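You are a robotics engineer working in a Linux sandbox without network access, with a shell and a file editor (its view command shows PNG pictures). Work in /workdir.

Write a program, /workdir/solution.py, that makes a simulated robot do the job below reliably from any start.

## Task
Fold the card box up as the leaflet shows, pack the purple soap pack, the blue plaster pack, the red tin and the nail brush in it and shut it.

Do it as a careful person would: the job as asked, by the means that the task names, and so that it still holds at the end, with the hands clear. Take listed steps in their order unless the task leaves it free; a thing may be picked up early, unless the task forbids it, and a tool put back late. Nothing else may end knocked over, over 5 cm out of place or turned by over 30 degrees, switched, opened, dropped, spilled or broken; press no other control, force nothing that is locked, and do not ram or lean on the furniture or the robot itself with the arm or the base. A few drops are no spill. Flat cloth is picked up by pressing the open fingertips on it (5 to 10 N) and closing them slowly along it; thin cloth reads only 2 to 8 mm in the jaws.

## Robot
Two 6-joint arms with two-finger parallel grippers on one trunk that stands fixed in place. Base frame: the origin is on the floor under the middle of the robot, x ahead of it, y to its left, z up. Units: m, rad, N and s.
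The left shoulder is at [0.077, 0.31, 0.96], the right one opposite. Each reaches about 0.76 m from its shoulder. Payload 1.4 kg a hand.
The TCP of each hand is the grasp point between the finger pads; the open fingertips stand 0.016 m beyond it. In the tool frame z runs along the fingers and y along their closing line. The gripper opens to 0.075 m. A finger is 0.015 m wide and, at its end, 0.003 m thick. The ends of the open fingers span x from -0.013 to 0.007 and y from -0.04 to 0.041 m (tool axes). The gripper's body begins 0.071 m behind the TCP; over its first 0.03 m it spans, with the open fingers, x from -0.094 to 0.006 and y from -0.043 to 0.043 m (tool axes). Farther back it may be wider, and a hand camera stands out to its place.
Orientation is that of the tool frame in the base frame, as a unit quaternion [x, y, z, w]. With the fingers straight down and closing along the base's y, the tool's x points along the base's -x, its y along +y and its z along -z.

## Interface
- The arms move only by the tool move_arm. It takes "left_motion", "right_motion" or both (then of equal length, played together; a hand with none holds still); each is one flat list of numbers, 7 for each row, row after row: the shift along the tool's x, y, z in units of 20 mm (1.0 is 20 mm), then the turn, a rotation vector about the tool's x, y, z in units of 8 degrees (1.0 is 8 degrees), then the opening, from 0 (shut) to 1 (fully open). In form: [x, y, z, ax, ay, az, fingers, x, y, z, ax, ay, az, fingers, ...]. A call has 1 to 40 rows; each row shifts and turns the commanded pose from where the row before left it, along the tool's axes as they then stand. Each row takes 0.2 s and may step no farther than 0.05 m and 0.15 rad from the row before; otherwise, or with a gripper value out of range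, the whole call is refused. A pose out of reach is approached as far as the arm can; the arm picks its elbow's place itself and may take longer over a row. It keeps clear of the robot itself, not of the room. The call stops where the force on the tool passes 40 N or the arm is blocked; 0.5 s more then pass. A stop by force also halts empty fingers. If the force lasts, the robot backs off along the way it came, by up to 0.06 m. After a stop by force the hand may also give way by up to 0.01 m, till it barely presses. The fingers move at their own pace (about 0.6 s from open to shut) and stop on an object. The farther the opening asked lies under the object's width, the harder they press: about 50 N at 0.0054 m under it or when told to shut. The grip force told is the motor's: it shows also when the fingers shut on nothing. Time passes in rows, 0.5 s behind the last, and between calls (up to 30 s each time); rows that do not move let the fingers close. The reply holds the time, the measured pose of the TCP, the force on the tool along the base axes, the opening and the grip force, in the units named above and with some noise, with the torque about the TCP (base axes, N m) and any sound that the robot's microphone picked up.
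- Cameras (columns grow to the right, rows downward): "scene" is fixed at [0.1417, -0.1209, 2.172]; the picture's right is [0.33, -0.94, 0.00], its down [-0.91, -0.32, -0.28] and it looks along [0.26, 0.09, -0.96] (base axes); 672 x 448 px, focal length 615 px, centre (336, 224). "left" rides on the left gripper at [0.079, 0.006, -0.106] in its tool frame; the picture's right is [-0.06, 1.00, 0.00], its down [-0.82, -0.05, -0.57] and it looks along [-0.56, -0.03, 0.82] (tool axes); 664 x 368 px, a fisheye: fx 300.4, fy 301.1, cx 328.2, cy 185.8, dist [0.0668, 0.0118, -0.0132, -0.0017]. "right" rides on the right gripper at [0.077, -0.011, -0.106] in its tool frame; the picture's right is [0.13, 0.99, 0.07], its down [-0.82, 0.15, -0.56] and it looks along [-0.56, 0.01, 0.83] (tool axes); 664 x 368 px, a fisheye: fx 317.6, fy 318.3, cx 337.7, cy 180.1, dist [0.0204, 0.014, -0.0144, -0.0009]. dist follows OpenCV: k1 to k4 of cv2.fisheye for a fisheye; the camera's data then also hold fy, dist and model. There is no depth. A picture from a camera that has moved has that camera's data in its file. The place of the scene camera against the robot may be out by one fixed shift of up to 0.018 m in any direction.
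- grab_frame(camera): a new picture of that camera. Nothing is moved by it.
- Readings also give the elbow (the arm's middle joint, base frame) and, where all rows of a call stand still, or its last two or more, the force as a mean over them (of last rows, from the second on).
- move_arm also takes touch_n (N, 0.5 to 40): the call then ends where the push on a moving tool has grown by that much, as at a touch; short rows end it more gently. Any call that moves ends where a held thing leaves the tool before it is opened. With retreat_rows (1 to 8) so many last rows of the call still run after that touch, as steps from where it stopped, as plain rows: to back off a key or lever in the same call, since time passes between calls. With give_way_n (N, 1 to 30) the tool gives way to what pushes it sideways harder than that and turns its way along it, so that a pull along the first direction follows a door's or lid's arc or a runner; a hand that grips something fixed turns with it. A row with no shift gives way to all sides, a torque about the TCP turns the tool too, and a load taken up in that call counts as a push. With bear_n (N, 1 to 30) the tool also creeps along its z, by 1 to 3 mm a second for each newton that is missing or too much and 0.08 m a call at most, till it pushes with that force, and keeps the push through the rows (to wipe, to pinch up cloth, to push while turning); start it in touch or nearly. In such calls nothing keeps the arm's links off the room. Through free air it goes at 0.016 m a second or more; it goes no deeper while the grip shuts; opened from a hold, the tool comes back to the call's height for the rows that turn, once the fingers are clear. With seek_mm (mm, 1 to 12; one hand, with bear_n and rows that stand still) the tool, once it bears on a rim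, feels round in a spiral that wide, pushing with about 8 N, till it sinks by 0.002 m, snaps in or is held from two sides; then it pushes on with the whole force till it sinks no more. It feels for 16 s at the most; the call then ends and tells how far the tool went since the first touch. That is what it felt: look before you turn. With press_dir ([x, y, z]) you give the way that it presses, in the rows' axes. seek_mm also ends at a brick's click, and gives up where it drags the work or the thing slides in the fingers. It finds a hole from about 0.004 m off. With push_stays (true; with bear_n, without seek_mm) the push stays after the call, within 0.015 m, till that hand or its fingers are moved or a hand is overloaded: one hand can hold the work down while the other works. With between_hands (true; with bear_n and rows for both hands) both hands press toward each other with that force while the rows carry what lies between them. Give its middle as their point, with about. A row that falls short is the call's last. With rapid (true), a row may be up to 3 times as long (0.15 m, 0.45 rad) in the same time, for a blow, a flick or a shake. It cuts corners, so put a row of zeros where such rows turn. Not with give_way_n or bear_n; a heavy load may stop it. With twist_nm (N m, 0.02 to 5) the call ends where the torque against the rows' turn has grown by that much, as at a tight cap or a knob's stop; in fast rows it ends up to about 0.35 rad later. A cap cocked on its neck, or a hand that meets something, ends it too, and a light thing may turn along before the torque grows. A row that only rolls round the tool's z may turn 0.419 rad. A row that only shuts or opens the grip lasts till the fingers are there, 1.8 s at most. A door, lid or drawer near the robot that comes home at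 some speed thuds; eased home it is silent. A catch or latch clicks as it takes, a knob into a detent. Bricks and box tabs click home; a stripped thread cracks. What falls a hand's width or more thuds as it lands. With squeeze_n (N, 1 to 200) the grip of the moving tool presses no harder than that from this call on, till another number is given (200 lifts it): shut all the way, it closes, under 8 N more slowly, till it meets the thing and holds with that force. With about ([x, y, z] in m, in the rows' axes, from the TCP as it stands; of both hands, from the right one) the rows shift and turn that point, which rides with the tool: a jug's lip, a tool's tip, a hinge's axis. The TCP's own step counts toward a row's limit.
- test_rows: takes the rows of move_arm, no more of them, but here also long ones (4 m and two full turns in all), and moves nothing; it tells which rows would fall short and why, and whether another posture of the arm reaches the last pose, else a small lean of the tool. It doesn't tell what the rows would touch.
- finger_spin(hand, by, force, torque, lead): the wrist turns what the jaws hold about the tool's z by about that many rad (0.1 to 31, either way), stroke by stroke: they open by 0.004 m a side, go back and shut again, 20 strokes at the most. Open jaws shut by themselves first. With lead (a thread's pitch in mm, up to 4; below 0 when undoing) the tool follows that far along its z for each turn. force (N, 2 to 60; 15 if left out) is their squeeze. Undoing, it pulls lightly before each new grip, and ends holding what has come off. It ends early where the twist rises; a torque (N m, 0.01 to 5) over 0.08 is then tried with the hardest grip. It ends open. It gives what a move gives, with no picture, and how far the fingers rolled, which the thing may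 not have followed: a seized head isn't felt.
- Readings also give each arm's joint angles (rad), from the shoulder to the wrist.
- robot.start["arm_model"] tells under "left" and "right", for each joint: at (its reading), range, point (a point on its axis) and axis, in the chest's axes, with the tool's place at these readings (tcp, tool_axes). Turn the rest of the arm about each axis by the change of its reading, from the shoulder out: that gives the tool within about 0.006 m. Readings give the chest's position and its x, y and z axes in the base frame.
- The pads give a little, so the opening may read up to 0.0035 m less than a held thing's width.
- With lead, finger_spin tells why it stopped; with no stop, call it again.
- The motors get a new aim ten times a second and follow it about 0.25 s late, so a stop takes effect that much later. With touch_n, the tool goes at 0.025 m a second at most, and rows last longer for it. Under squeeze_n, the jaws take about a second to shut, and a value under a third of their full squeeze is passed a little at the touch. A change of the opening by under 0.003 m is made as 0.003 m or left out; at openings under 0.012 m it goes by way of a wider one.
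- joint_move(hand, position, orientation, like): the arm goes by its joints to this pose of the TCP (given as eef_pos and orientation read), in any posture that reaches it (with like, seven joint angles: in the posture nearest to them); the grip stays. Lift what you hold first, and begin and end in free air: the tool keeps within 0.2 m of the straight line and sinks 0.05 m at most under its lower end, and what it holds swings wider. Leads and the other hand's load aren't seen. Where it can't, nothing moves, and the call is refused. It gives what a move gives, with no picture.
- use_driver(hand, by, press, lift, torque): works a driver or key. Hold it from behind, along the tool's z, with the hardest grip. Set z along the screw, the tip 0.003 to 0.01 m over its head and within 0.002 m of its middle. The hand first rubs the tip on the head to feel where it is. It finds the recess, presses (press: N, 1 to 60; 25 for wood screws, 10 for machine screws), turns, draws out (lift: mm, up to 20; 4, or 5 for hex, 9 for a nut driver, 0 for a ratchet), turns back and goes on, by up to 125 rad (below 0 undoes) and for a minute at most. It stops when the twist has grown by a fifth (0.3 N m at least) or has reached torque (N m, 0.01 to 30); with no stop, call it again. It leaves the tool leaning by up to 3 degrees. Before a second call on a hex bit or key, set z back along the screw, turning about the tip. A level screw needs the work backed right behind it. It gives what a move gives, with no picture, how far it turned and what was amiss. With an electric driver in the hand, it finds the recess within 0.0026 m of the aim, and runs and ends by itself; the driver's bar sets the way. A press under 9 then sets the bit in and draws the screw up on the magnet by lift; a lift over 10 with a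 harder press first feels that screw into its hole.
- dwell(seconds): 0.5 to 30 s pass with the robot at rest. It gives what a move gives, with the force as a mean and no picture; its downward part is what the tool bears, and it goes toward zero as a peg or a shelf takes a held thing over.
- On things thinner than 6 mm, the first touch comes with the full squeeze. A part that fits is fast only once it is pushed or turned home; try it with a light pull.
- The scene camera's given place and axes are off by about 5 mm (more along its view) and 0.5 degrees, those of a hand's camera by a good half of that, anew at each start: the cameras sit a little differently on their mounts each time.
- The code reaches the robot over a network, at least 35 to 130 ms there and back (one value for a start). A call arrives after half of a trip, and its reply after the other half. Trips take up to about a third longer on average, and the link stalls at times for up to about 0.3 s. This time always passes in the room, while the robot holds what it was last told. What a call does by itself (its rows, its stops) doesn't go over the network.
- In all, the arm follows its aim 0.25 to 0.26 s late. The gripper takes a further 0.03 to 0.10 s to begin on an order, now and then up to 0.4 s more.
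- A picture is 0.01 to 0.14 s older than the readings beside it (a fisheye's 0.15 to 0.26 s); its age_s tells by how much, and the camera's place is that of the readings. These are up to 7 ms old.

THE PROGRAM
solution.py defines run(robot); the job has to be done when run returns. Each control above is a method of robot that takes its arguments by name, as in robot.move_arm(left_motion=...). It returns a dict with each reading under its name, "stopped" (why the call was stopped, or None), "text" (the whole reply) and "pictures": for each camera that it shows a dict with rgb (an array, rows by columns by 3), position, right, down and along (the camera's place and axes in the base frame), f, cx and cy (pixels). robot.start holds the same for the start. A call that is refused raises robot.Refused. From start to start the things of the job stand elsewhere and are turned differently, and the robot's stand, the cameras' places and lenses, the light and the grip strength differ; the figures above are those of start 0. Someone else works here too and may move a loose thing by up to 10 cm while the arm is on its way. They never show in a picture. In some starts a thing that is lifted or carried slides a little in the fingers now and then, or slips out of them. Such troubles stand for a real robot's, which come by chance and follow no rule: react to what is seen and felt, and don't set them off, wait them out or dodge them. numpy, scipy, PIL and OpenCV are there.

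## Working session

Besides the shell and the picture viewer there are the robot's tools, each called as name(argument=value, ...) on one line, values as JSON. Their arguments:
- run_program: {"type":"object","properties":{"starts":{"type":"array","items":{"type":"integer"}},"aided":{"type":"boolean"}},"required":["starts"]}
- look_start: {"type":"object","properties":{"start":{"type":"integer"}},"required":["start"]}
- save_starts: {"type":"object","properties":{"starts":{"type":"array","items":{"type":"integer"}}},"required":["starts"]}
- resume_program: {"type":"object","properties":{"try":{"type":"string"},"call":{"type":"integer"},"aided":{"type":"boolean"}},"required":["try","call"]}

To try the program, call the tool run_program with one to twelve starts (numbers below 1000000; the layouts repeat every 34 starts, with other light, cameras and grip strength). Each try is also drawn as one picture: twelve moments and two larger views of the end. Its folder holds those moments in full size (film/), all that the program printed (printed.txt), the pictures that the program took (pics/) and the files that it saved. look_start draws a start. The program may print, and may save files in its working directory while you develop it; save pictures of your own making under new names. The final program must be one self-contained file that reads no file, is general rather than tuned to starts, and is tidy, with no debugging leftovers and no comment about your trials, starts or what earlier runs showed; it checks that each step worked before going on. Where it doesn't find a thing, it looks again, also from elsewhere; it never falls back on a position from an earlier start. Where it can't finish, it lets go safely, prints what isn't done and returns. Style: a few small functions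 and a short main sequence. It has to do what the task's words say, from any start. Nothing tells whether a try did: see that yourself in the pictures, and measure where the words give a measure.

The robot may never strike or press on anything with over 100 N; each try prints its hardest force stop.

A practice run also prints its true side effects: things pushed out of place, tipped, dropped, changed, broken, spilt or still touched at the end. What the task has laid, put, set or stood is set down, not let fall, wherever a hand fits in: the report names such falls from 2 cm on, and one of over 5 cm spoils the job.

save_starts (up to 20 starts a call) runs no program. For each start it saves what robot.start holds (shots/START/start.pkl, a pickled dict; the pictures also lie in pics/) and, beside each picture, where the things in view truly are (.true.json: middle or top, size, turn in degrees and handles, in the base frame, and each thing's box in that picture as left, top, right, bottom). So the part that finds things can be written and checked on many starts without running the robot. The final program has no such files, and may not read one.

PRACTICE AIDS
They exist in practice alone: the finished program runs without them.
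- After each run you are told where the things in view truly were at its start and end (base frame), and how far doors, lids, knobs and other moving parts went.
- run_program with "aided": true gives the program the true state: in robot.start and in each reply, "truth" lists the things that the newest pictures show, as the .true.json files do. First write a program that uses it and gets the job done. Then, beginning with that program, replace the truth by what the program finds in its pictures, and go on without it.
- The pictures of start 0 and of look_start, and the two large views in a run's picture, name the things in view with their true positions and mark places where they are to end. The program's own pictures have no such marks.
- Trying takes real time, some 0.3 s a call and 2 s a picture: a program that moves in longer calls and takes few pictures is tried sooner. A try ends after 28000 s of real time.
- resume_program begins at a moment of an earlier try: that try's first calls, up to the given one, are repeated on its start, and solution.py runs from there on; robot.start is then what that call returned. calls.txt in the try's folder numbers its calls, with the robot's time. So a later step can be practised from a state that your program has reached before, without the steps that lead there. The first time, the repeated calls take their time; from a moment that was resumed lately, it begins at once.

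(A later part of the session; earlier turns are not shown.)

View /workdir/v/g.png

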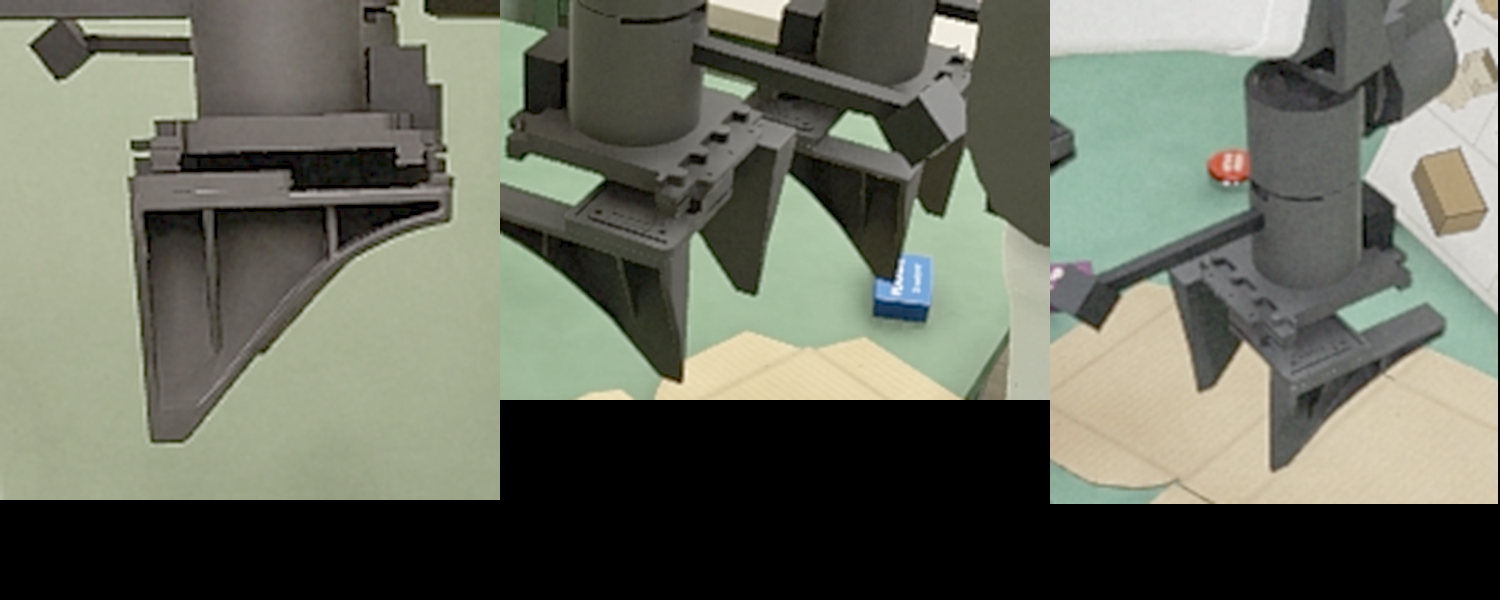

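```bash
mkdir -p /workdir/dev && cd /workdir/dev && cat > base0.py <<'EOF'
import numpy as np, cv2, pickle
from scipy.spatial.transform import Rotation as Rot
LOG=[]
def pose(p,R):
    T=np.eye(4);T[:3,:3]=R;T[:3,3]=p;return T
def rot(axis,deg):
    a=np.array({'x':(1,0,0),'y':(0,1,0),'z':(0,0,1)}[axis] if isinstance(axis,str) else axis,float)
    return Rot.from_rotvec(a/np.linalg.norm(a)*np.radians(deg)).as_matrix()
DOWN=np.diag([-1.,1,-1])
def reading(r,h): return pose(r[h+'_eef_pos'],Rot.from_quat(r[h+'_orientation']).as_matrix())
class Bot:
    def __init__(s,robot):
        s.robot=robot;s.last=robot.start
        s.cmd={h:reading(robot.start,h) for h in('left','right')}
        s.grip={h:min(1,robot.start[h+'_width']/0.075) for h in s.cmd}
        s.log('start',robot.start)
    def log(s,tag,r):
        s.last=r if 'left_eef_pos' in r else s.last
        LOG.append(dict(tag=tag,cmd={h:s.cmd[h].copy() for h in s.cmd},r=dict(r)))
        return r
    def rows(s,h,T,g,n):
        A=s.cmd[h];out=[];rv=Rot.from_matrix(A[:3,:3].T@T[:3,:3]).as_rotvec();P=A
        for i in range(1,n+1):
            Q=pose(A[:3,3]+(T[:3,3]-A[:3,3])*i/n,A[:3,:3]@Rot.from_rotvec(rv*i/n).as_matrix())
            d=np.linalg.inv(P)@Q
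            out+=list(d[:3,3]/.02)+list(Rot.from_matrix(d[:3,:3]).as_rotvec()/np.radians(8))+[g];P=Q
        return [float(v) for v in out]
    def go(s,tag='',step=.04,n=1,grip=None,kw={},**tg):
        for h,T in tg.items():
            A=s.cmd[h]
            n=max(n,int(np.ceil(np.linalg.norm(T[:3,3]-A[:3,3])/step)),int(np.ceil(Rot.from_matrix(A[:3,:3].T@T[:3,:3]).magnitude()/.13)))
            if grip is not None: s.grip[h]=grip
        r=s.robot.move_arm(**{h+'_motion':s.rows(h,T,s.grip[h],n) for h,T in tg.items()},**kw)
        for h,T in tg.items():
            s.cmd[h]=T.copy();M=reading(r,h)
            print(tag,h,'t',r['time_s'],'cmd',T[:3,3].round(4),'err mm',((M[:3,3]-T[:3,3])*1e3).round(1),'deg',np.degrees(Rot.from_matrix(M[:3,:3]@T[:3,:3].T).as_rotvec()).round(1),'F',r[h+'_wrist_force'],'w',r[h+'_width'],r['stopped'],list(r.get('pictures',{})))
        return s.log(tag,r)
    def shot(s,cam,tag=''):
        return s.log(tag,s.robot.grab_frame(camera=cam))
def run(robot):
    try: main(Bot(robot))
    finally: pickle.dump(LOG,open('log.pkl','wb'))
EOF
cat > e1.py <<'EOF'
def main(b):
    r=b.go('a',left=pose((.35,.2,1.0),DOWN))
    print(r['text']); print(r.keys())
    r=b.shot('scene'); print(r['text']); print(r.keys())
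    for i in range(3): b.go('still',left=b.cmd['left'])
    b.go('leaf',left=pose((.55,.05,1.0),rot('y',-20)@DOWN))
    b.shot('left')
    b.go('leaf',left=pose((.62,.08,.92),rot('y',-25)@DOWN))
    b.shot('left')
    b.go('leaf',left=pose((.62,-.08,.92),rot('y',-25)@DOWN))
    b.shot('left')
    b.go('back',left=pose((.35,.3,1.0),DOWN))
    for y in (-.3,-.16,0,.1):
        b.go('blank',right=pose((.43,y,.85),rot('y',15)@DOWN))
        b.shot('right')
    b.go('blank',right=pose((.43,-.1,.95),DOWN),grip=0)
    b.shot('right');b.shot('scene')
    r=b.robot.test_rows(right_motion=[0,0,0,0,0,20,1]); print(r)
    r=b.robot.dwell(seconds=1); print(r['text'])
EOF
cat base0.py e1.py > ../solution.py; python3 -c "
import json
for t in json.load(open('/workdir/shots/18/pics/000_scene.true.json'))['things']: print(t)"
```

```text
{'name': 'card box', 'centre': [0.501, -0.159, 0.734], 'size': [0.193, 0.163, 0.003], 'yaw': -5.0, 'tilt': 0, 'foot_top_z': [0.732, 0.735], 'box': [339, 208, 444, 315]}
{'name': 'purple soap pack', 'centre': [0.468, -0.43, 0.744], 'size': [0.077, 0.049, 0.023], 'yaw': -42.0, 'tilt': 0, 'foot_top_z': [0.732, 0.755], 'box': [511, 217, 550, 263]}
{'name': 'card box inside', 'top': [0.501, -0.157, 0.735], 'size': [0.166, 0.126], 'yaw': -5.0}
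{'name': 'blue plaster pack', 'centre': [0.639, 0.281, 0.743], 'size': [0.08, 0.05, 0.021], 'yaw': 79.0, 'tilt': 0, 'foot_top_z': [0.732, 0.753], 'box': [125, 232, 172, 261]}
{'name': 'red tin', 'centre': [0.528, -0.502, 0.742], 'size': [0.051, 0.051, 0.02], 'yaw': -31.0, 'tilt': 0, 'foot_top_z': [0.732, 0.752], 'box': [539, 192, 567, 218]}
{'name': 'nail brush', 'centre': [0.523, 0.247, 0.743], 'size': [0.084, 0.033, 0.021], 'yaw': 52.0, 'tilt': 0, 'foot_top_z': [0.732, 0.753], 'box': [152, 283, 200, 315]}
{'name': 'card box inner wall', 'centre': [0.487, -0.323, 0.734], 'handles': [[0.486, -0.34, 0.734]], 'moves': 'turns', 'axis': [-1.0, 0.08, 0.0], 'pivot': [0.489, -0.298, 0.734], 'now': -0.0, 'shut_open': [90.0, 0.0], 'box': [449, 203, 499, 294]}
{'name': 'card box left front ear', 'centre': [0.37, -0.256, 0.734], 'handles': [[0.378, -0.279, 0.734]], 'moves': 'turns', 'axis': [-1.0, 0.08, 0.0], 'pivot': [0.372, -0.227, 0.734], 'now': -0.0, 'shut_open': [90.0, 0.0], 'box': [443, 297, 479, 326]}
{'name': 'card box lid flap', 'centre': [0.526, 0.147, 0.734], 'handles': [[0.527, 0.161, 0.734]], 'moves': 'turns', 'axis': [1.0, -0.08, 0.0], 'pivot': [0.524, 0.126, 0.734], 'now': 0.0, 'shut_open': [90.0, 0.0], 'box': [214, 241, 245, 328]}
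{'name': 'card box wall top', 'centre': [0.489, -0.295, 0.734], 'moves': 'turns', 'axis': [-1.0, 0.08, 0.0], 'pivot': [0.49, -0.291, 0.734], 'now': -0.0, 'shut_open': [90.0, 0.0], 'box': [446, 205, 473, 294]}
{'name': 'card box front wall', 'centre': [0.492, -0.266, 0.734], 'moves': 'turns', 'axis': [-1.0, 0.08, 0.0], 'pivot': [0.494, -0.24, 0.734], 'now': -0.0, 'shut_open': [90.0, 0.0], 'box': [420, 204, 471, 301]}
{'name': 'card box left lid wing', 'centre': [0.407, 0.062, 0.734], 'handles': [[0.393, 0.075, 0.734]], 'moves': 'turns', 'axis': [0.08, 1.0, 0.0], 'pivot': [0.426, 0.057, 0.734], 'now': 0.0, 'shut_open': [90.0, 0.0], 'box': [250, 317, 326, 352]}
```

run_program(starts=[18], aided=true)

```text
start 18: the program ran to its end; ended at 20 s after 25 calls; force stops 0; side effects: none; picture: runs/003_start18/film.png
truly, at the start (base frame, m): card box middle [0.501, -0.159, 0.734], turned -5.0 degrees; purple soap pack middle [0.468, -0.43, 0.744], turned -42.0 degrees; card box inside top [0.501, -0.157, 0.735], turned -5.0 degrees; blue plaster pack middle [0.639, 0.281, 0.743], turned 79.0 degrees; red tin middle [0.528, -0.502, 0.742], turned -31.0 degrees; nail brush middle [0.523, 0.247, 0.743], turned 52.0 degrees; card box inner wall middle [0.487, -0.323, 0.734], turned to -0.0 degrees (shut 90.0, open 0.0); card box left front ear middle [0.37, -0.256, 0.734], turned to -0.0 degrees (shut 90.0, open 0.0); card box lid flap middle [0.526, 0.147, 0.734], turned to 0.0 degrees (shut 90.0, open 0.0); card box wall top middle [0.489, -0.295, 0.734], turned to -0.0 degrees (shut 90.0, open 0.0); card box front wall middle [0.492, -0.266, 0.734], turned to -0.0 degrees (shut 90.0, open 0.0); card box left lid wing middle [0.407, 0.062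, 0.734], turned to 0.0 degrees (shut 90.0, open 0.0)
truly, at the end (base frame, m): card box middle [0.501, -0.159, 0.734], turned -5.0 degrees; purple soap pack middle [0.468, -0.43, 0.744], turned -42.0 degrees; card box inside top [0.501, -0.157, 0.735], turned -5.0 degrees; blue plaster pack middle [0.639, 0.281, 0.743], turned 79.0 degrees; red tin middle [0.528, -0.502, 0.742], turned -31.0 degrees; nail brush middle [0.523, 0.247, 0.743], turned 52.0 degrees; card box inner wall middle [0.487, -0.323, 0.734], turned to -0.0 degrees (shut 90.0, open 0.0); card box wall top middle [0.489, -0.295, 0.734], turned to -0.0 degrees (shut 90.0, open 0.0); card box left front ear middle [0.37, -0.256, 0.734], turned to -0.0 degrees (shut 90.0, open 0.0); card box front wall middle [0.492, -0.266, 0.734], turned to -0.0 degrees (shut 90.0, open 0.0); card box left side middle [0.379, -0.149, 0.734], turned to 0.0 degrees (shut 90.0, open 0.0); card box right front ear middle [0.613, -0.276, 0.734], turned to -0.0 degrees (shut 90.0, open 0.0); card box right side middle [0.622, -0.169, 0.734], turned to 0.0 degrees (shut 90.0, open 0.0); card box left back ear middle [0.388, -0.042, 0.734], turned to 0.0 degrees (shut 90.0, open 0.0); card box back wall middle [0.51, -0.052, 0.734], turned to -0.0 degrees (shut 90.0, open 0.0); card box right back ear middle [0.631, -0.063, 0.734], turned to 0.0 degrees (shut 90.0, open 0.0)
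truly, parts that move: card box inner wall turns from 90 (shut) to 0 (open) degrees: -0 at the start, -0 to -0 on the way, -0 at the end; card box left front ear turns from 90 (shut) to 0 (open) degrees: -0 at the start, -0 to -0 on the way, -0 at the end; card box lid flap turns from 90 (shut) to 0 (open) degrees: 0 at the start, 0 to 0 on the way, 0 at the end; card box wall top turns from 90 (shut) to 0 (open) degrees: -0 at the start, -0 to -0 on the way, -0 at the end; card box front wall turns from 90 (shut) to 0 (open) degrees: -0 at the start, -0 to -0 on the way, -0 at the end; card box left lid wing turns from 90 (shut) to 0 (open) degrees: 0 at the start, 0 to 0 on the way, 0 at the end; card box lid turns from 90 (shut) to 0 (open) degrees: 0 at the start, 0 to 0 on the way, 0 at the end; card box left back ear turns from 90 (shut) to 0 (open) degrees: 0 at the start, 0 to 0 on the way, 0 at the end
.49, -0.291, 0.734], 'now': -0.0, 'shut_open': [90.0, 0.0]}, {'name': 'card box left front ear', 'centre': [0.37, -0.256, 0.734], 'handles': [[0.378, -0.279, 0.734]], 'moves': 'turns', 'axis': [-1.0, 0.08, 0.0], 'pivot': [0.372, -0.227, 0.734], 'now': -0.0, 'shut_open': [90.0, 0.0]}, {'name': 'card box front wall', 'centre': [0.492, -0.266, 0.734], 'moves': 'turns', 'axis': [-1.0, 0.08, 0.0], 'pivot': [0.494, -0.24, 0.734], 'now': -0.0, 'shut_open': [90.0, 0.0]}, {'name': 'card box left side', 'centre': [0.379, -0.149, 0.734], 'moves': 'turns', 'axis': [0.08, 1.0, 0.0], 'pivot': [0.405, -0.151, 0.734], 'now': 0.0, 'shut_open': [90.0, 0.0]}, {'name': 'card box right front ear', 'centre': [0.613, -0.276, 0.734], 'handles': [[0.607, -0.299, 0.734]], 'moves': 'turns', 'axis': [-1.0, 0.08, 0.0], 'pivot': [0.617, -0.247, 0.734], 'now': -0.0, 'shut_open': [90.0, 0.0]},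 {'name': 'card box right side', 'centre': [0.622, -0.169, 0.734], 'moves': 'turns', 'axis': [-0.08, -1.0, 0.0], 'pivot': [0.597, -0.167, 0.734], 'now': 0.0, 'shut_open': [90.0, 0.0]}, {'name': 'card box left back ear', 'centre': [0.388, -0.042, 0.734], 'handles': [[0.4, -0.021, 0.734]], 'moves': 'turns', 'axis': [1.0, -0.08, 0.0], 'pivot': [0.385, -0.071, 0.734], 'now': 0.0, 'shut_open': [90.0, 0.0]}, {'name': 'card box back wall', 'centre': [0.51, -0.052, 0.734], 'moves': 'turns', 'axis': [1.0, -0.08, 0.0], 'pivot': [0.507, -0.078, 0.734], 'now': -0.0, 'shut_open': [90.0, 0.0]}, {'name': 'card box right back ear', 'centre': [0.631, -0.063, 0.734], 'handles': [[0.629, -0.041, 0.734]], 'moves': 'turns', 'axis': [1.0, -0.08, 0.0], 'pivot': [0.63, -0.091, 0.734], 'now': 0.0, 'shut_open': [90.0, 0.0]}], 'pictures': {}}
time_s: 20.4
left_eef_pos: [0.2958, 0.3938, 1.0097]
left_orientation: [-0.005, 0.999, -0.003, -0.046]
left_wrist_force: [1.8, -0.6, 0.0]
left_mean force: [2.12, 0.46, 0.86]
left_moment: [0.03, -0.05, -0.01]
left_width: 0.0749
left_grasp_force: 0.1
left_joint angles: [-0.312, 0.173, 0.0, 1.538, 1.52, 1.593, -0.302]
left_elbow: [0.1219, 0.3201, 1.2201]
right_eef_pos: [0.4263, -0.3067, 0.9413]
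right_orientation: [0.005, 1.0, 0.004, -0.005]
right_wrist_force: [3.6, 0.1, 1.1]
right_mean force: [3.03, 0.11, 0.56]
right_moment: [0.0, 0.08, -0.03]
right_width: 0.0
right_grasp_force: 33.3
right_joint angles: [-0.021, 0.562, 0.0, 1.258, 1.332, 1.562, -0.01]
right_elbow: [0.221, -0.3029, 1.1831]
chest position: [-0.0, -0.0001, 0.9598]
chest axes: [[1.0, 0.0, 0.0], [0.0, 1.0, 0.0], [0.0, 0.0, 1.0]]
```

```bash
cd /workdir/runs/003_start18; ls . pics; cut -c1-260 printed.txt | grep -v '^left_\|^right_\|^chest'; cut -c1-150 calls.txt | head -8
```

```text
.:
calls.txt
film
film.png
log.pkl
pics
printed.txt
solution.py

pics:
000_left.json
000_left.png
000_right.json
000_right.png
000_scene.json
000_scene.png
002_scene.json
002_scene.png
007_left.json
007_left.png
009_left.json
009_left.png
012_left.json
012_left.png
016_right.json
016_right.png
018_right.json
018_right.png
020_right.json
020_right.png
022_right.json
022_right.png
025_right.json
025_right.png
026_scene.json
026_scene.png
a left t 1.9 cmd [0.35 0.2  1.  ] err mm [ 1.7  2.9 -0.5] deg [-0.3 -1.1 -1.9] F [-2.0, 0.0, -0.7] w 0.0749 None []
time_s: 1.9
left joints allow a turn about the tool's z of: [2.443, -1.745]
dict_keys(['stopped', 'text', 'time_s', 'left_eef_pos', 'left_orientation', 'left_wrist_force', 'left_moment', 'left_width', 'left_grasp_force', 'left_joint angles', 'left_elbow', 'right_eef_pos', 'right_orientation', 'right_wrist_force', 'right_moment', 'righ
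taken
dict_keys(['stopped', 'text', 'taken', 'truth', 'pictures'])
still left t 2.7 cmd [0.35 0.2  1.  ] err mm [-2.1  1.6  0.5] deg [-0.1 -0.3 -0.5] F [-2.3, 2.1, -2.2] w 0.0749 None []
still left t 3.5 cmd [0.35 0.2  1.  ] err mm [-2.1  1.6  0.5] deg [-0.1 -0.3 -0.5] F [-2.9, 1.1, -1.5] w 0.0749 None []
still left t 4.2 cmd [0.35 0.2  1.  ] err mm [-2.1  1.6  0.5] deg [-0.1 -0.3 -0.5] F [-3.3, -0.3, -2.1] w 0.0749 None []
leaf left t 5.8 cmd [0.55 0.05 1.  ] err mm [-77.6  61.4   3.1] deg [-2.   5.7 -0.8] F [-3.1, 1.7, -0.7] w 0.0749 None []
leaf left t 7.0 cmd [0.62 0.08 0.92] err mm [-106.2   62.7    4.6] deg [-0.7  9.2  0.7] F [0.4, -0.8, 0.3] w 0.0749 None []
leaf left t 8.2 cmd [ 0.62 -0.08  0.92] err mm [-95.9 123.3  -2.7] deg [-2.1  6.6 -1.8] F [-2.2, 2.2, -0.1] w 0.0749 None []
back left t 11.0 cmd [0.35 0.3  1.  ] err mm [-51.5  92.5   9.1] deg [-0.1  4.7  1.9] F [1.5, 1.9, 0.7] w 0.0749 None []
blank right t 13.3 cmd [ 0.43 -0.3   0.85] err mm [ 5.5 -5.5  0.6] deg [-0.5 -2.5  1.7] F [-2.5, 1.5, -0.5] w 0.0749 None []
blank right t 14.7 cmd [ 0.43 -0.16  0.85] err mm [ 4.6 -4.3  3.2] deg [-0.  -2.3  1.6] F [-3.0, -0.9, -0.9] w 0.0749 None []
blank right t 15.9 cmd [0.43 0.   0.85] err mm [  16.2 -112.8   -2. ] deg [ 1.3 -5.2  0.9] F [-4.9, -1.9, -0.3] w 0.0749 None []
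blank right t 16.9 cmd [0.43 0.1  0.85] err mm [  16.8 -205.3   -2.8] deg [ 1.7 -5.5  0.2] F [-3.7, -1.8, -0.3] w 0.0749 None []
blank right t 18.7 cmd [ 0.43 -0.1   0.95] err mm [  -2.5 -203.    -7.2] deg [ 0.5  0.5 -1.7] F [2.0, -0.6, 1.9] w 0.0 None []
{'stopped': None, 'text': 'right hand would fall short: row 1 (row 1: joint 6 at its end (1 is at the shoulder); short by 0.001 m and 0.593 rad; no clear posture reaches the last pose from here)', 'right hand would fall short': 'row 1 (row 1: joint 6 at its en
time_s: 20.4
1 1.9 s move_arm
2 2.0 s grab_frame
3 2.7 s move_arm
4 3.5 s move_arm
5 4.2 s move_arm
6 5.8 s move_arm
7 5.8 s grab_frame
8 7.0 s move_arm
```

```bash
cd /workdir && cat > dev/mont.py <<'EOF'
import sys,glob
from PIL import Image,ImageDraw
def mont(files,out,cols=2,scale=1.0,gamma=1.0):
    ims=[Image.open(f).convert('RGB') for f in files]
    w=int(max(i.width for i in ims)*scale);h=int(max(i.height for i in ims)*scale)
    M=Image.new('RGB',(w*cols,h*((len(ims)+cols-1)//cols)))
    for k,(i,f) in enumerate(zip(ims,files)):
        i=i.resize((int(i.width*scale),int(i.height*scale)),Image.LANCZOS).point(lambda v:int(255*(v/255)**gamma))
        ImageDraw.Draw(i).text((3,3),f.split('/')[-1],fill=(255,255,0))
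        M.paste(i,((k%cols)*w,(k//cols)*h))
    M.save(out)
if __name__=='__main__':
    mont(sys.argv[3:],'/workdir/v/m.png',int(sys.argv[1]),float(sys.argv[2]),0.8)
EOF
python3 -c "
from PIL import Image
Image.open('runs/003_start18/pics/012_left.png').rotate(180).resize((1660,920),Image.LANCZOS).save('v/leaf.png')"
python3 dev/mont.py 2 1 runs/003_start18/pics/0{16,18,20,25}_right.png
```

```text
(no output)
```

View /workdir/v/leaf.png

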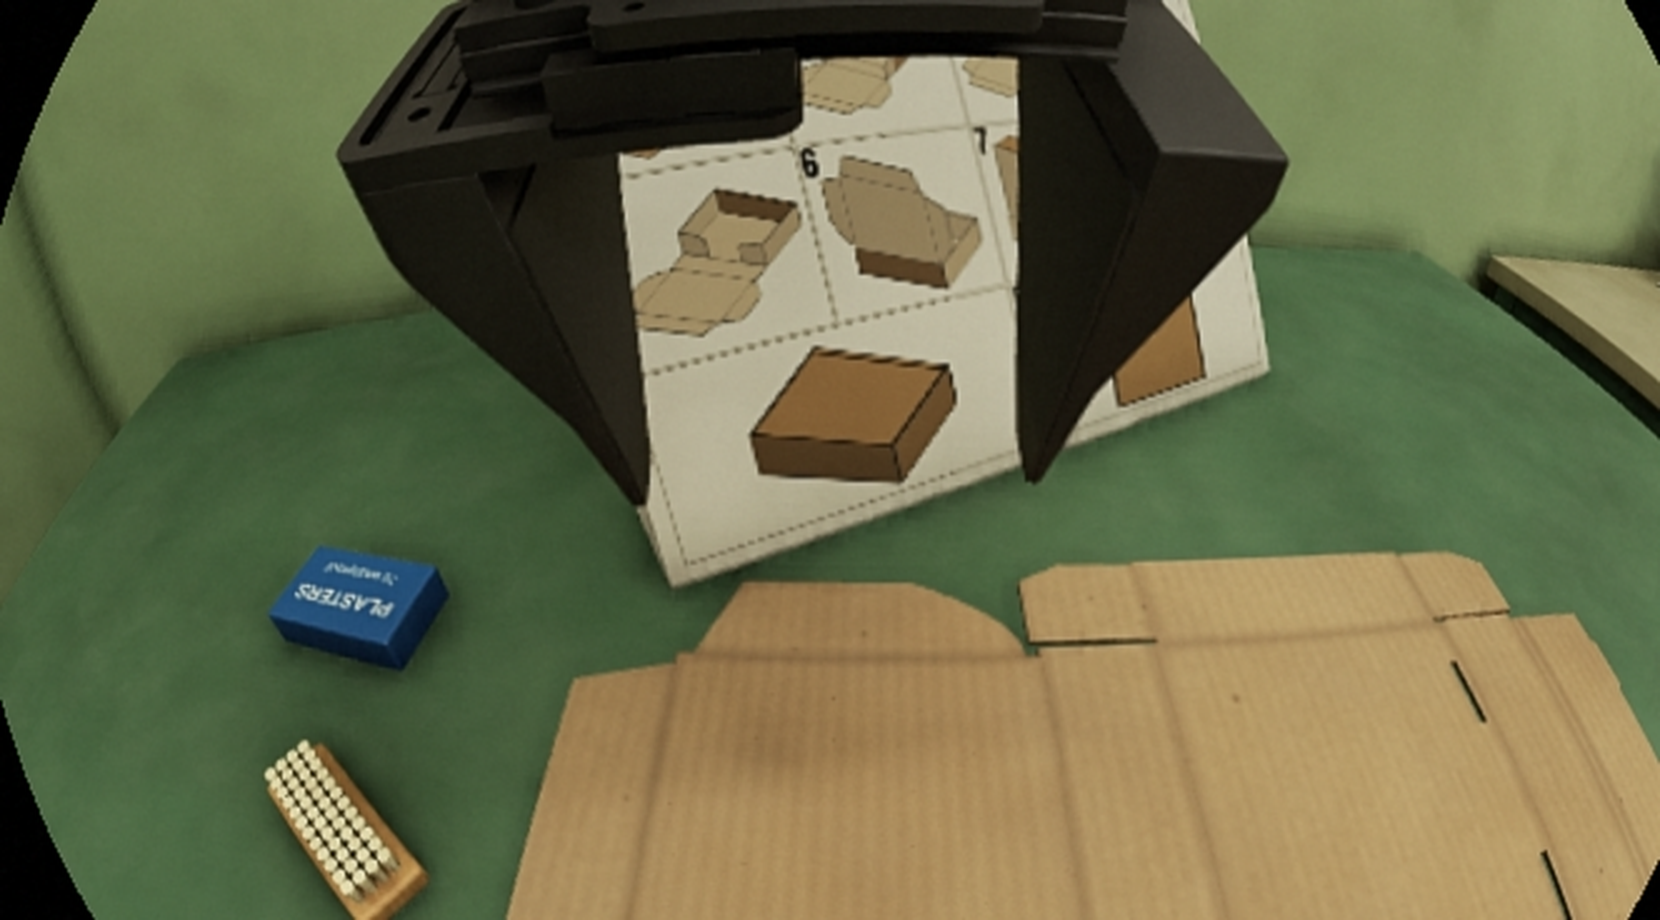

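View /workdir/v/m.png

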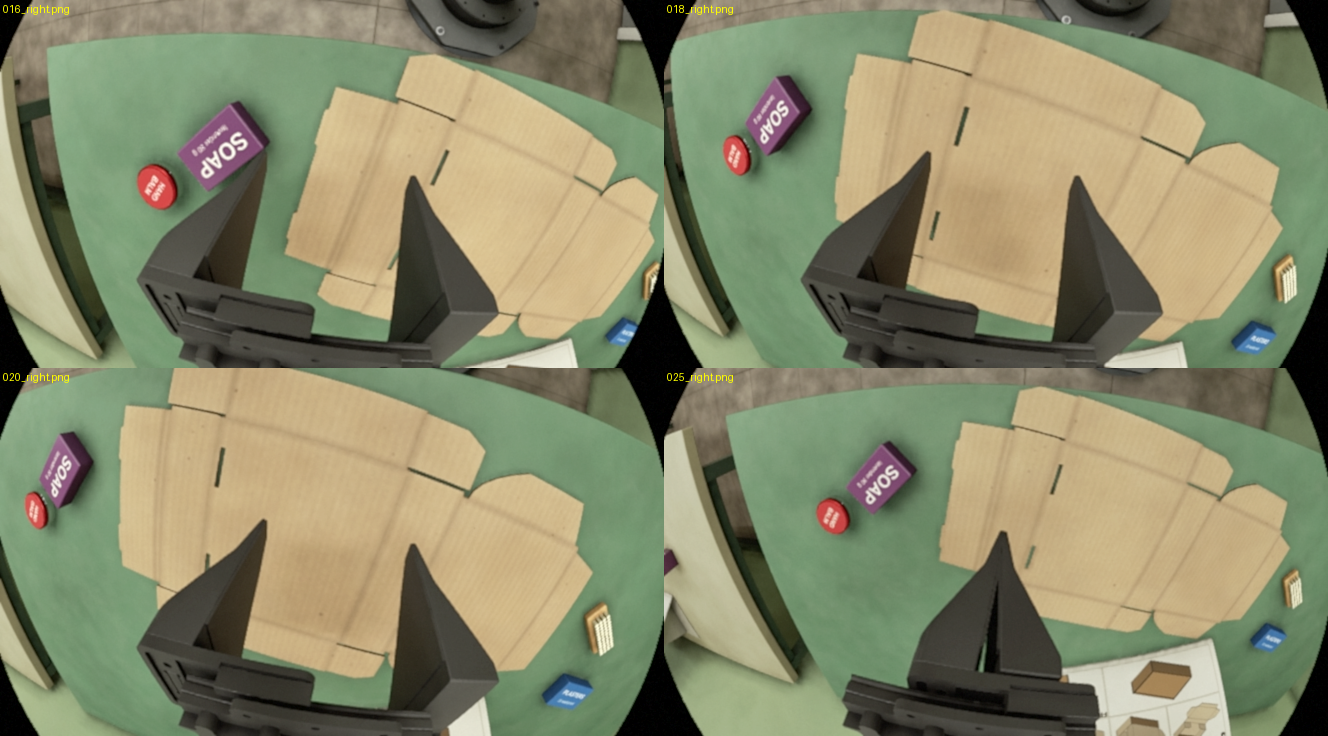

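```bash
cd /workdir && pip list 2>/dev/null | tr -s ' ' | tr '\n' ';'; which gcc g++ cc; cat > dev/geo.py <<'EOF'
import json,glob,pickle,numpy as np,cv2,collections
P=collections.defaultdict(list)
acc=[]
for i in range(34):
    th={}
    for f in glob.glob(f'shots/{i}/pics/*.true.json'):
        for t in json.load(open(f))['things']: th[t['name']]=t
    b=th['card box'];a=np.radians(b['yaw']);R=np.array([[np.cos(a),-np.sin(a),0],[np.sin(a),np.cos(a),0],[0,0,1]])
    for n,t in th.items():
        if 'pivot' in t:
            P[n].append(np.r_[(np.array(t['pivot'])-b['centre'])@R,(np.array(t['centre'])-b['centre'])@R,(np.array(t.get('handles',[t['centre']])[0])-b['centre'])@R]*1000)
        elif i==0 or not any(k in n for k in('card','soap','plaster','tin','brush')): print(i,n)
for n,v in P.items(): print(n,len(v),np.mean(v,0).round(1))
EOF
python3 dev/geo.py; python3 - <<'EOF'
import pickle
L=pickle.load(open('/workdir/runs/003_start18/log.pkl','rb'))
for l in L: print(l['tag'],len(l['r'].get('truth',[])),end='; ')
EOF
```

```text
0 card box
0 purple soap pack
0 card box inside
0 blue plaster pack
0 red tin
0 nail brush
card box lid flap 23 [-2.000e-01  2.856e+02  0.000e+00 -0.000e+00  3.068e+02  0.000e+00
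 -0.000e+00  3.205e+02  0.000e+00]
card box lid 26 [-2.000e-01  1.325e+02  0.000e+00 -2.000e-01  2.092e+02  0.000e+00
 -2.000e-01  2.092e+02  0.000e+00]
card box right lid wing 15 [ 91.5 209.5   0.  111.3 212.9   0.  126.4 224.8   0. ]
card box left lid wing 29 [ -92.3  209.2    0.  -111.9  212.4    0.  -127.2  224.3    0. ]
card box left front ear 30 [-122.7  -78.3    0.  -122.  -107.6    0.  -111.8 -130.2    0. ]
card box left side 26 [ -96.6   -0.     0.  -122.2   -0.     0.  -122.2   -0.     0. ]
card box front wall 30 [-0.000e+00 -8.160e+01  0.000e+00  1.000e-01 -1.073e+02  0.000e+00
  1.000e-01 -1.073e+02  0.000e+00]
card box wall top 25 [  -0.  -132.7    0.     0.  -136.1    0.     0.  -136.1    0. ]
card box left back ear 27 [-122.7   78.1    0.  -122.1  106.7    0.  -111.8  128.7    0. ]
card box inner wall 23 [ 1.000e-01 -1.394e+02  0.000e+00 -1.000e-01 -1.647e+02  0.000e+00
 -0.000e+00 -1.818e+02  0.000e+00]
card box back wall 28 [-1.000e-01  8.160e+01  0.000e+00  0.000e+00  1.073e+02  0.000e+00
  0.000e+00  1.073e+02  0.000e+00]
card box right front ear 17 [ 123.   -78.     0.   122.2 -107.3    0.   118.2 -130.2    0. ]
card box right back ear 10 [122.2  78.9   0.  121.6 107.3   0.  117.3 129.3   0. ]
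card box right side 12 [ 96.6   0.2   0.  122.3   0.4   0.  122.3   0.4   0. ]
start 12; a 16;  16; still 16; still 16; still 16; leaf 16;  16; leaf 16;  16; leaf 16;  16; back 12; blank 16;  16; blank 16;  16; blank 16;  16; blank 16;  16; blank 16;  16;  16; which: no gcc in (/usr/local/sbin:/usr/local/bin:/usr/sbin:/usr/bin:/sbin:/bin)
which: no g++ in (/usr/local/sbin:/usr/local/bin:/usr/sbin:/usr/bin:/sbin:/bin)
which: no cc in (/usr/local/sbin:/usr/local/bin:/usr/sbin:/usr/bin:/sbin:/bin)
```

```bash
cd /workdir && cat > dev/cam0.py <<'EOF'
import numpy as np,cv2
def project(c,P):
    d=P-c['position'];x=d@c['right'];y=d@c['down'];z=d@c['along']
    if 'dist' in c:
        r=np.hypot(x,y)+1e-12;t=np.arctan2(r,z);k=c['dist'];td=t*(1+k[0]*t**2+k[1]*t**4+k[2]*t**6+k[3]*t**8)
        return np.stack([c['cx']+c['f']*td*x/r,c['cy']+c['fy']*td*y/r],-1)
    z=np.maximum(z,1e-3)
    return np.stack([c['cx']+c['f']*x/z,c['cy']+c['f']*y/z],-1)
def ortho(c,P):
    uv=project(c,P).astype(np.float32)
    return cv2.remap(c['rgb'],uv[...,0],uv[...,1],cv2.INTER_CUBIC)
EOF
cat > dev/geo2.py <<'EOF'
import sys;sys.path.insert(0,'dev')
from cam0 import *
import json,pickle
s=3
Y,X=np.meshgrid(np.arange(-210*s,345*s)/s/1e3,np.arange(-165*s,165*s)/s/1e3)
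ims=[];tiles=[]
for i in range(34):
    c=pickle.load(open(f'shots/{i}/start.pkl','rb'))['pictures']['scene']
    b=json.load(open(f'shots/{i}/pics/000_scene.true.json'))['things'][0];a=np.radians(b['yaw'])
    if i in(18,21,0,16,29,25):
        P=np.stack([b['centre'][0]+np.cos(a)*X-np.sin(a)*Y,b['centre'][1]+np.sin(a)*X+np.cos(a)*Y,0*X+b['centre'][2]+.001],-1)
        ims.append(ortho(c,P).astype(np.float32))
    yy,xx=np.meshgrid(np.arange(.7,-.7,-.004),np.arange(.95,.1,-.004))
    t=ortho(c,np.stack([xx,yy,0*xx+b['centre'][2]],-1))
    for y in(-.3,.3): cv2.circle(t,(int((.7-y)/.004),int((.95-.06)/.004)),int(.53/.004),(255,255,0),1)
    for x in(.2,.3,.4): cv2.line(t,(0,int((.95-x)/.004)),(350,int((.95-x)/.004)),(0,255,255),1)
    cv2.putText(t,str(i),(2,18),0,.7,(255,255,255),2);tiles.append(t)
tiles.append(0*t)
cv2.imwrite('v/m.png',np.vstack([np.hstack(tiles[k:k+5]) for k in range(0,35,5)])[...,::-1])
def key(im): 
    k=(im[...,0]-im[...,2])/(im.sum(-1)+1);return np.clip(k/np.median(k[400:600,500:700]),0.2,.9).astype(np.float32)
ref=key(ims[0]);acc=[]
for im in ims+[m[::-1].copy() for m in ims]:
    W=np.eye(3,dtype=np.float32)
    for g in(41,5): _,W=cv2.findTransformECC(ref,key(im),W,cv2.MOTION_HOMOGRAPHY,(3,40,1e-5),None,g)
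    acc.append((im,W))
Wm=np.mean([w for _,w in acc],0)
A=np.mean([cv2.warpPerspective(im,W@np.linalg.inv(Wm),ref.shape[::-1],flags=cv2.WARP_INVERSE_MAP+cv2.INTER_LINEAR) for im,W in acc],0).astype(np.uint8)
cv2.imwrite('v/avg_raw.png',A[...,::-1])
for y in range(-200,341,20):
    cv2.putText(A,str(y),((y+210)*s-12,12),0,.4,(255,255,255),1)
    for x in range(-160,161,20): cv2.circle(A,((y+210)*s,(x+165)*s),1,(0,0,255),-1)
for x in range(-160,161,20): cv2.putText(A,str(x),(0,(x+165)*s+4),0,.4,(255,255,255),1)
cv2.imwrite('v/avg.png',A[:520,:,::-1])
EOF
python3 dev/geo2.py
```

```text
(no output)
```

View /workdir/v/avg.png

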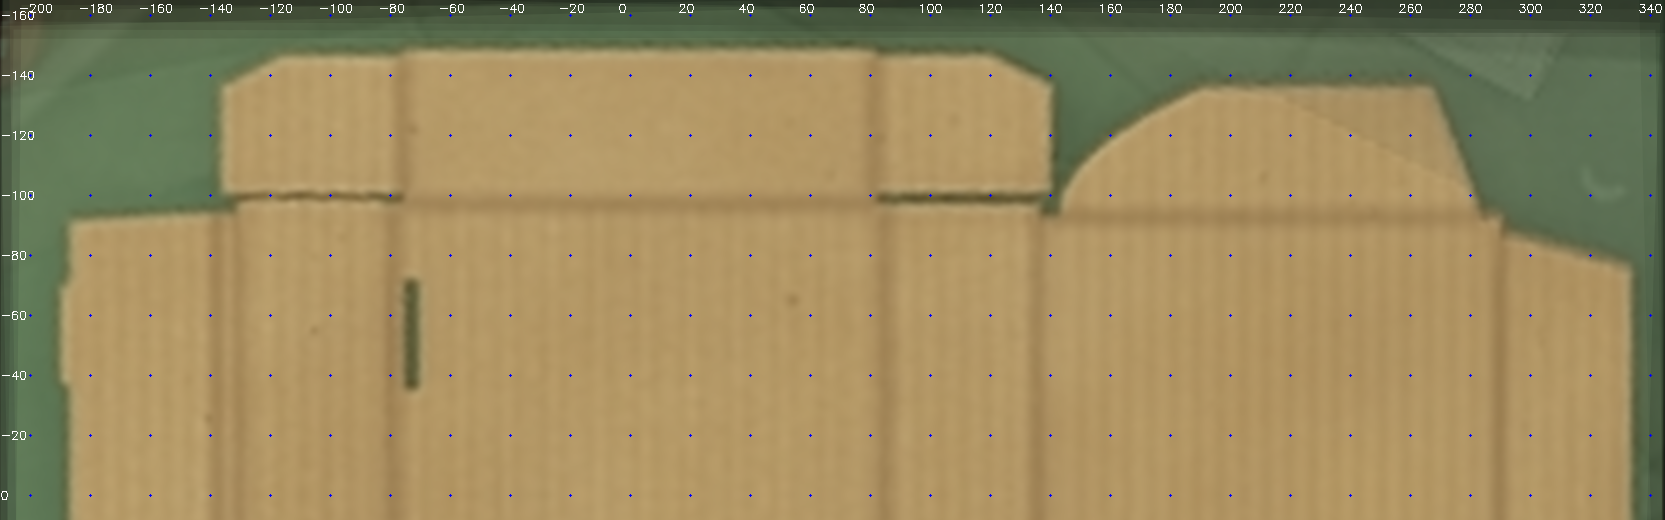

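View /workdir/v/m.png

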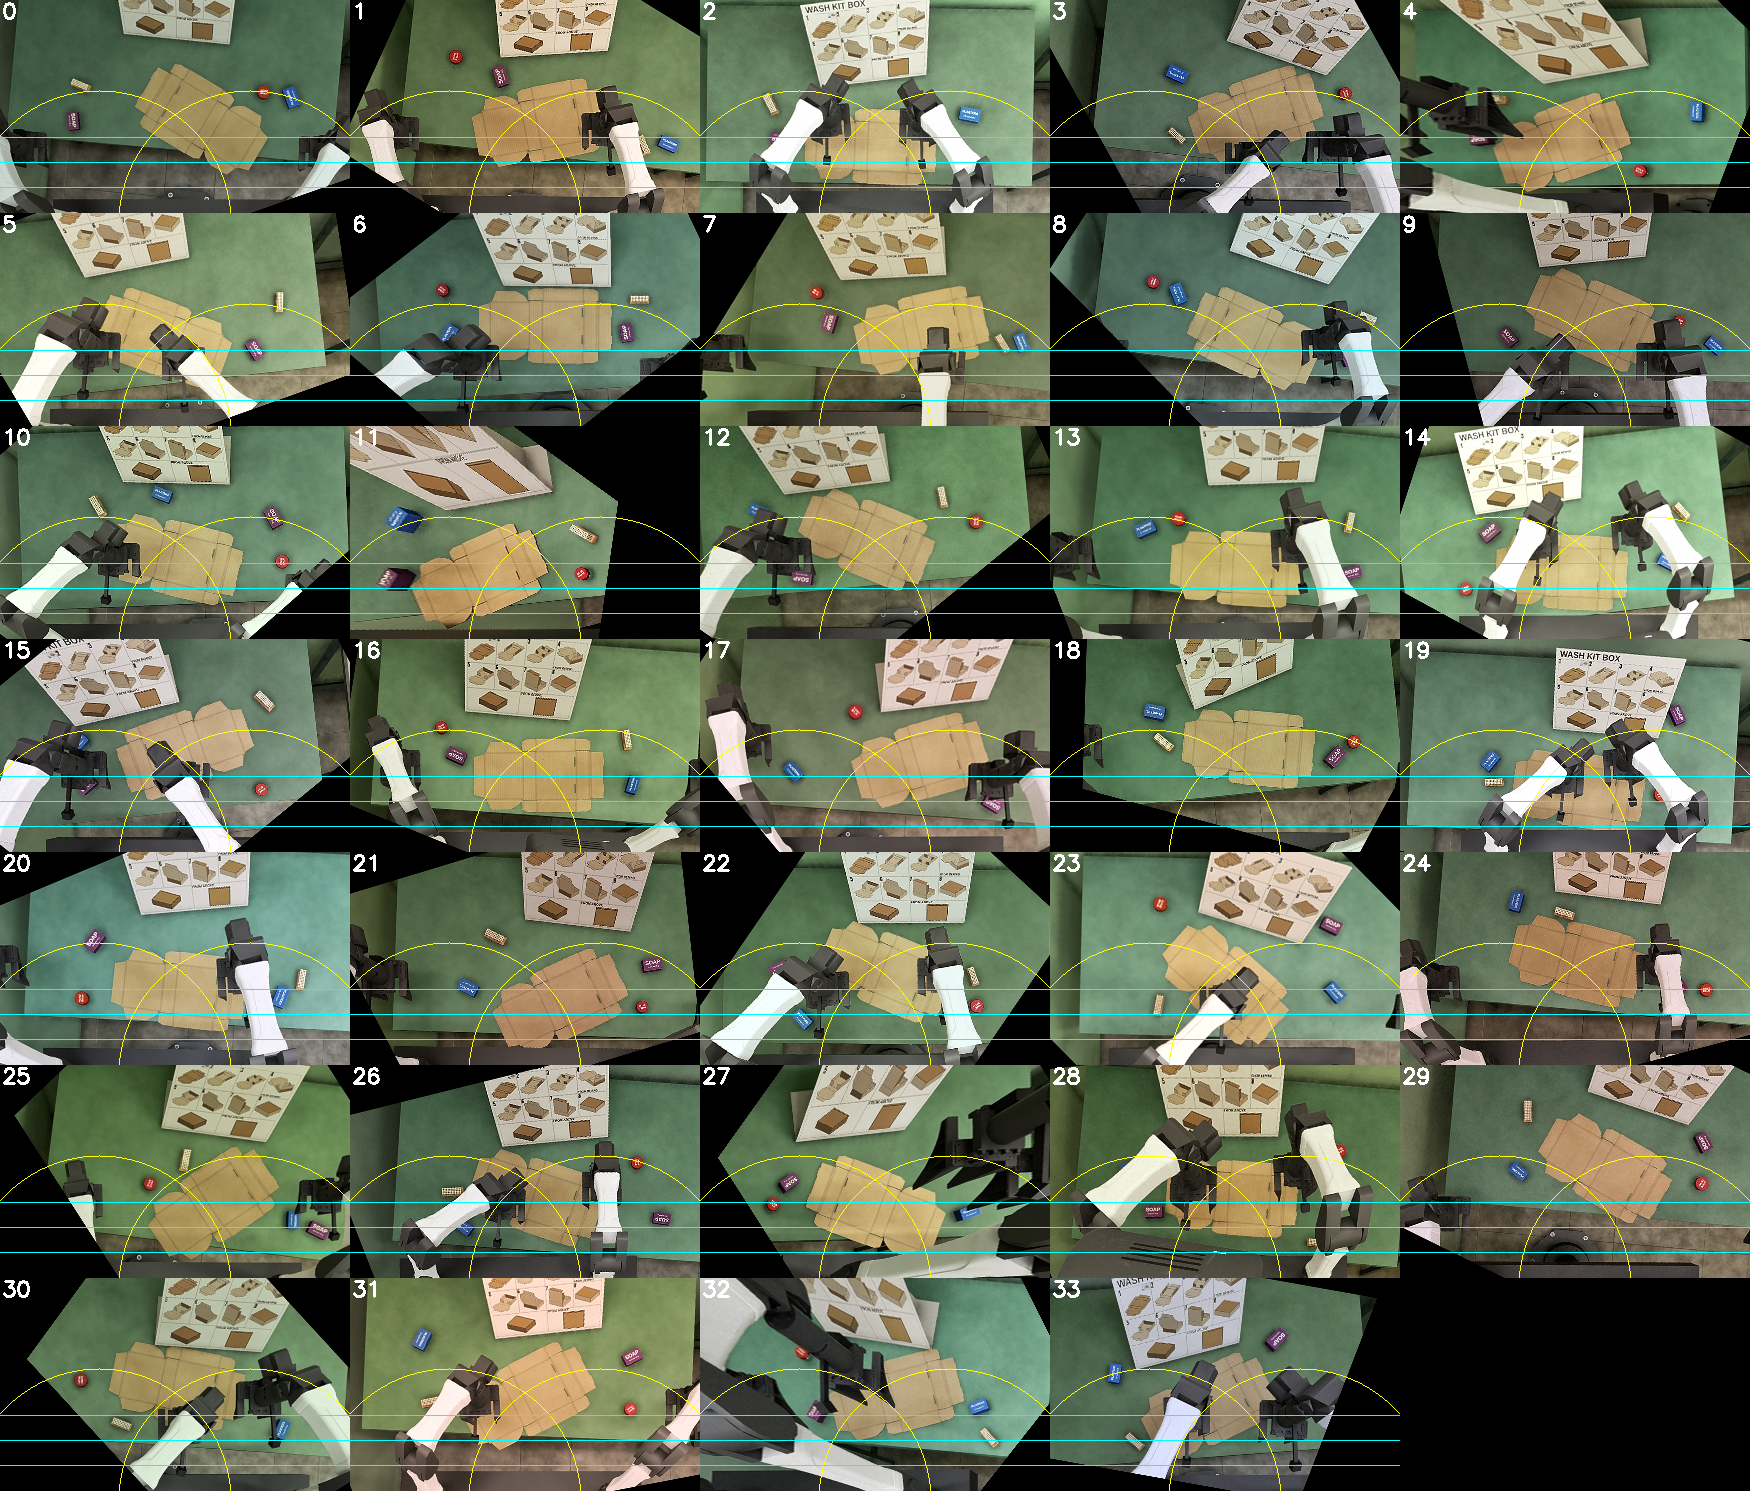

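```bash
cd /workdir
cat > dev/fit0.py <<'EOF'
import sys;sys.path.insert(0,'/workdir/dev')
from cam0 import *
import pickle
from scipy.spatial.transform import Rotation as Rot
from scipy.optimize import least_squares
from scipy.ndimage import map_coordinates,gaussian_filter1d
half=[(0,-187.5),(37,-187.5),(38,-190.3),(69,-190.3),(70,-187.5),(91.5,-187.5),(94,-139),(94,-133),(98,-133),(100,-137),(135.5,-137),(145.5,-119),(145.5,-78.3),(147.8,-78.3),(147.8,78.3),(145.5,78.3),(145.5,119),(135.5,137),(100,137),(97,132.5),(93.5,133),(93.5,140),(103,143),(113,151),(125,167),(135.5,187),(135.5,262.5),(93.5,279),(93.5,285.6),(88,285.6),(76.5,328),(0,328)]
OUT=np.array(half+[(-x,y) for x,y in half[-2:0:-1]])/1e3
def samples(step=.004):
    P=[];N=[]
    for a,b in zip(OUT,np.roll(OUT,-1,0)):
        L=np.linalg.norm(b-a)
        if L<.009: continue
        for t in np.linspace(.003,L-.003,int(L/step)):
            P.append(a+(b-a)*t/L);N.append([(b-a)[1]/L,-(b-a)[0]/L])
    return np.c_[P,np.zeros(len(P))],np.c_[N,np.zeros(len(P))]
SP,SN=samples()
def moved(c,x,about):
    R=Rot.from_rotvec(x[3:]).as_matrix();d=dict(c)
    d['position']=about+R@(c['position']-about)+x[:3]
    for k in('right','down','along'): d[k]=R@c[k]
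    return d
def fit(c,B,about,x=None,ret=False):
    P=SP@B[:3,:3].T+B[:3,3];N=SN@B[:3,:3].T
    P=P+np.where(((c['position']-P)*N).sum(1)>0,-.0015,.0015)[:,None]*[0,0,1]
    im=c['rgb'].astype(float);x=np.zeros(6) if x is None else x
    for rad in(45,30,20,10,5,4):
        d=moved(c,x,about);u=project(d,P);t=project(d,P+1e-3*np.cross([0,0,1],N))-u;n=np.c_[-t[:,1],t[:,0]];n/=np.linalg.norm(n,axis=1)[:,None]
        n*=np.sign(((project(d,P+1e-3*N)-u)*n).sum(1))[:,None]
        s=np.arange(-rad-4,rad+4.1,.5);q=u[:,None]+n[:,None]*s[None,:,None]
        pr=np.stack([map_coordinates(im[...,k],[q[...,1],q[...,0]],order=1) for k in range(3)],-1)
        i_,o_=pr[:,:-12],pr[:,12:]
        ok=(i_[...,0]>i_[...,1])&(i_[...,0]>1.2*i_[...,2])&(i_[...,0]>70)&(o_[...,1]>1.1*o_[...,0])&(o_[...,1]>35)
        g=-gaussian_filter1d(pr[...,0]-.6*pr[...,1],2,axis=1,order=1)[:,6:-6]
        k=np.clip((g*ok).argmax(1),1,g.shape[1]-2);a=np.arange(len(k));good=(g*ok)[a,k]>2
        sub=np.clip(.5*(g[a,k-1]-g[a,k+1])/(g[a,k-1]-2*g[a,k]+g[a,k+1]-1e-9),-1,1)
        e=u+n*(s[6:-6][k]+.5*sub)[:,None]
        f=lambda x:np.r_[((project(moved(c,x,about),P[good])-e[good])*n[good]).sum(1),x[:3]*rad*10]
        x=least_squares(f,x,loss='cauchy',f_scale=rad/6,x_scale=[.01]*3+[.05]*3).x
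    if ret: return x,good,f(x)[:-3],((project(d,P+1e-3*N)-u)*n).sum(1)
    return x,good.sum(),np.median(abs(f(x)))
def boxpose(t):
    B=np.eye(4);B[:3,:3]=Rot.from_euler('z',t['yaw'],degrees=True).as_matrix();B[:3,3]=t['centre'];return B
if __name__=='__main__':
    np.set_printoptions(suppress=True,precision=1,linewidth=200)
    L=pickle.load(open(sys.argv[1]+'/log.pkl','rb'));B=boxpose(L[0]['r']['truth'][0])
    for l in L:
        r=l['r']
        if 'left_eef_pos' in r: last=r
        for h,c in r.get('pictures',{}).items():
            about=np.array(last[h+'_eef_pos']) if h!='scene' else c['position']
            x,n,m=fit(c,B,about)
            print(l['tag'],h,about*1e3,'dTCP',x[:3]*1e3,'deg',np.degrees(x[3:]),n,round(m,2))
EOF
python3 dev/fit0.py runs/003_start18
```

```text
start scene [ 101.8   54.6 1827.3] dTCP [-24.5   1.9 -15.6] deg [-0.1 -0.9  0.2] 382 0.15
start right [ 267.4 -582.   945.7] dTCP [-1.  11.2 -2.1] deg [1.6 2.2 1.6] 280 0.09
start left [368.8 454.  945.5] dTCP [-4.2 -6.4  5.4] deg [-0.2  1.6  1.4] 232 0.1
 scene [ 101.8   54.6 1827.3] dTCP [-24.2   2.1 -15.3] deg [-0.2 -0.8  0.2] 382 0.13
 left [ 472.4  111.4 1003.1] dTCP [-3.1  3.3 -4. ] deg [1.8 2.6 1.1] 252 0.14
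 left [513.8 142.7 924.6] dTCP [-7.9  0.7 -0.7] deg [1.3 3.7 0.9] 183 0.14
 left [524.1  43.3 917.3] dTCP [ 4.6  7.5 -2.4] deg [0.1 0.1 0.5] 201 0.16
 right [ 435.5 -305.5  850.6] dTCP [ -7.3 -19.3   9.2] deg [-1.   0.8  2.4] 334 0.17
 right [ 434.6 -164.3  853.2] dTCP [  2.2 -24.3   1.5] deg [-2.3  1.2  2.5] 289 0.15
 right [ 446.2 -112.8  848. ] dTCP [-3.9 -5.   0.2] deg [-2.6  1.3  2.3] 286 0.17
 right [ 446.8 -105.3  847.2] dTCP [-2.9 -8.2 -0.1] deg [-2.7  1.2  1.8] 285 0.17
 right [ 427.5 -303.   942.8] dTCP [ -5.6  24.3 -12.3] deg [-1.4  4.2  1.2] 334 0.13
 scene [ 101.8   54.6 1827.3] dTCP [-24.6   2.1 -15.5] deg [-0.2 -0.9  0.2] 382 0.15
```

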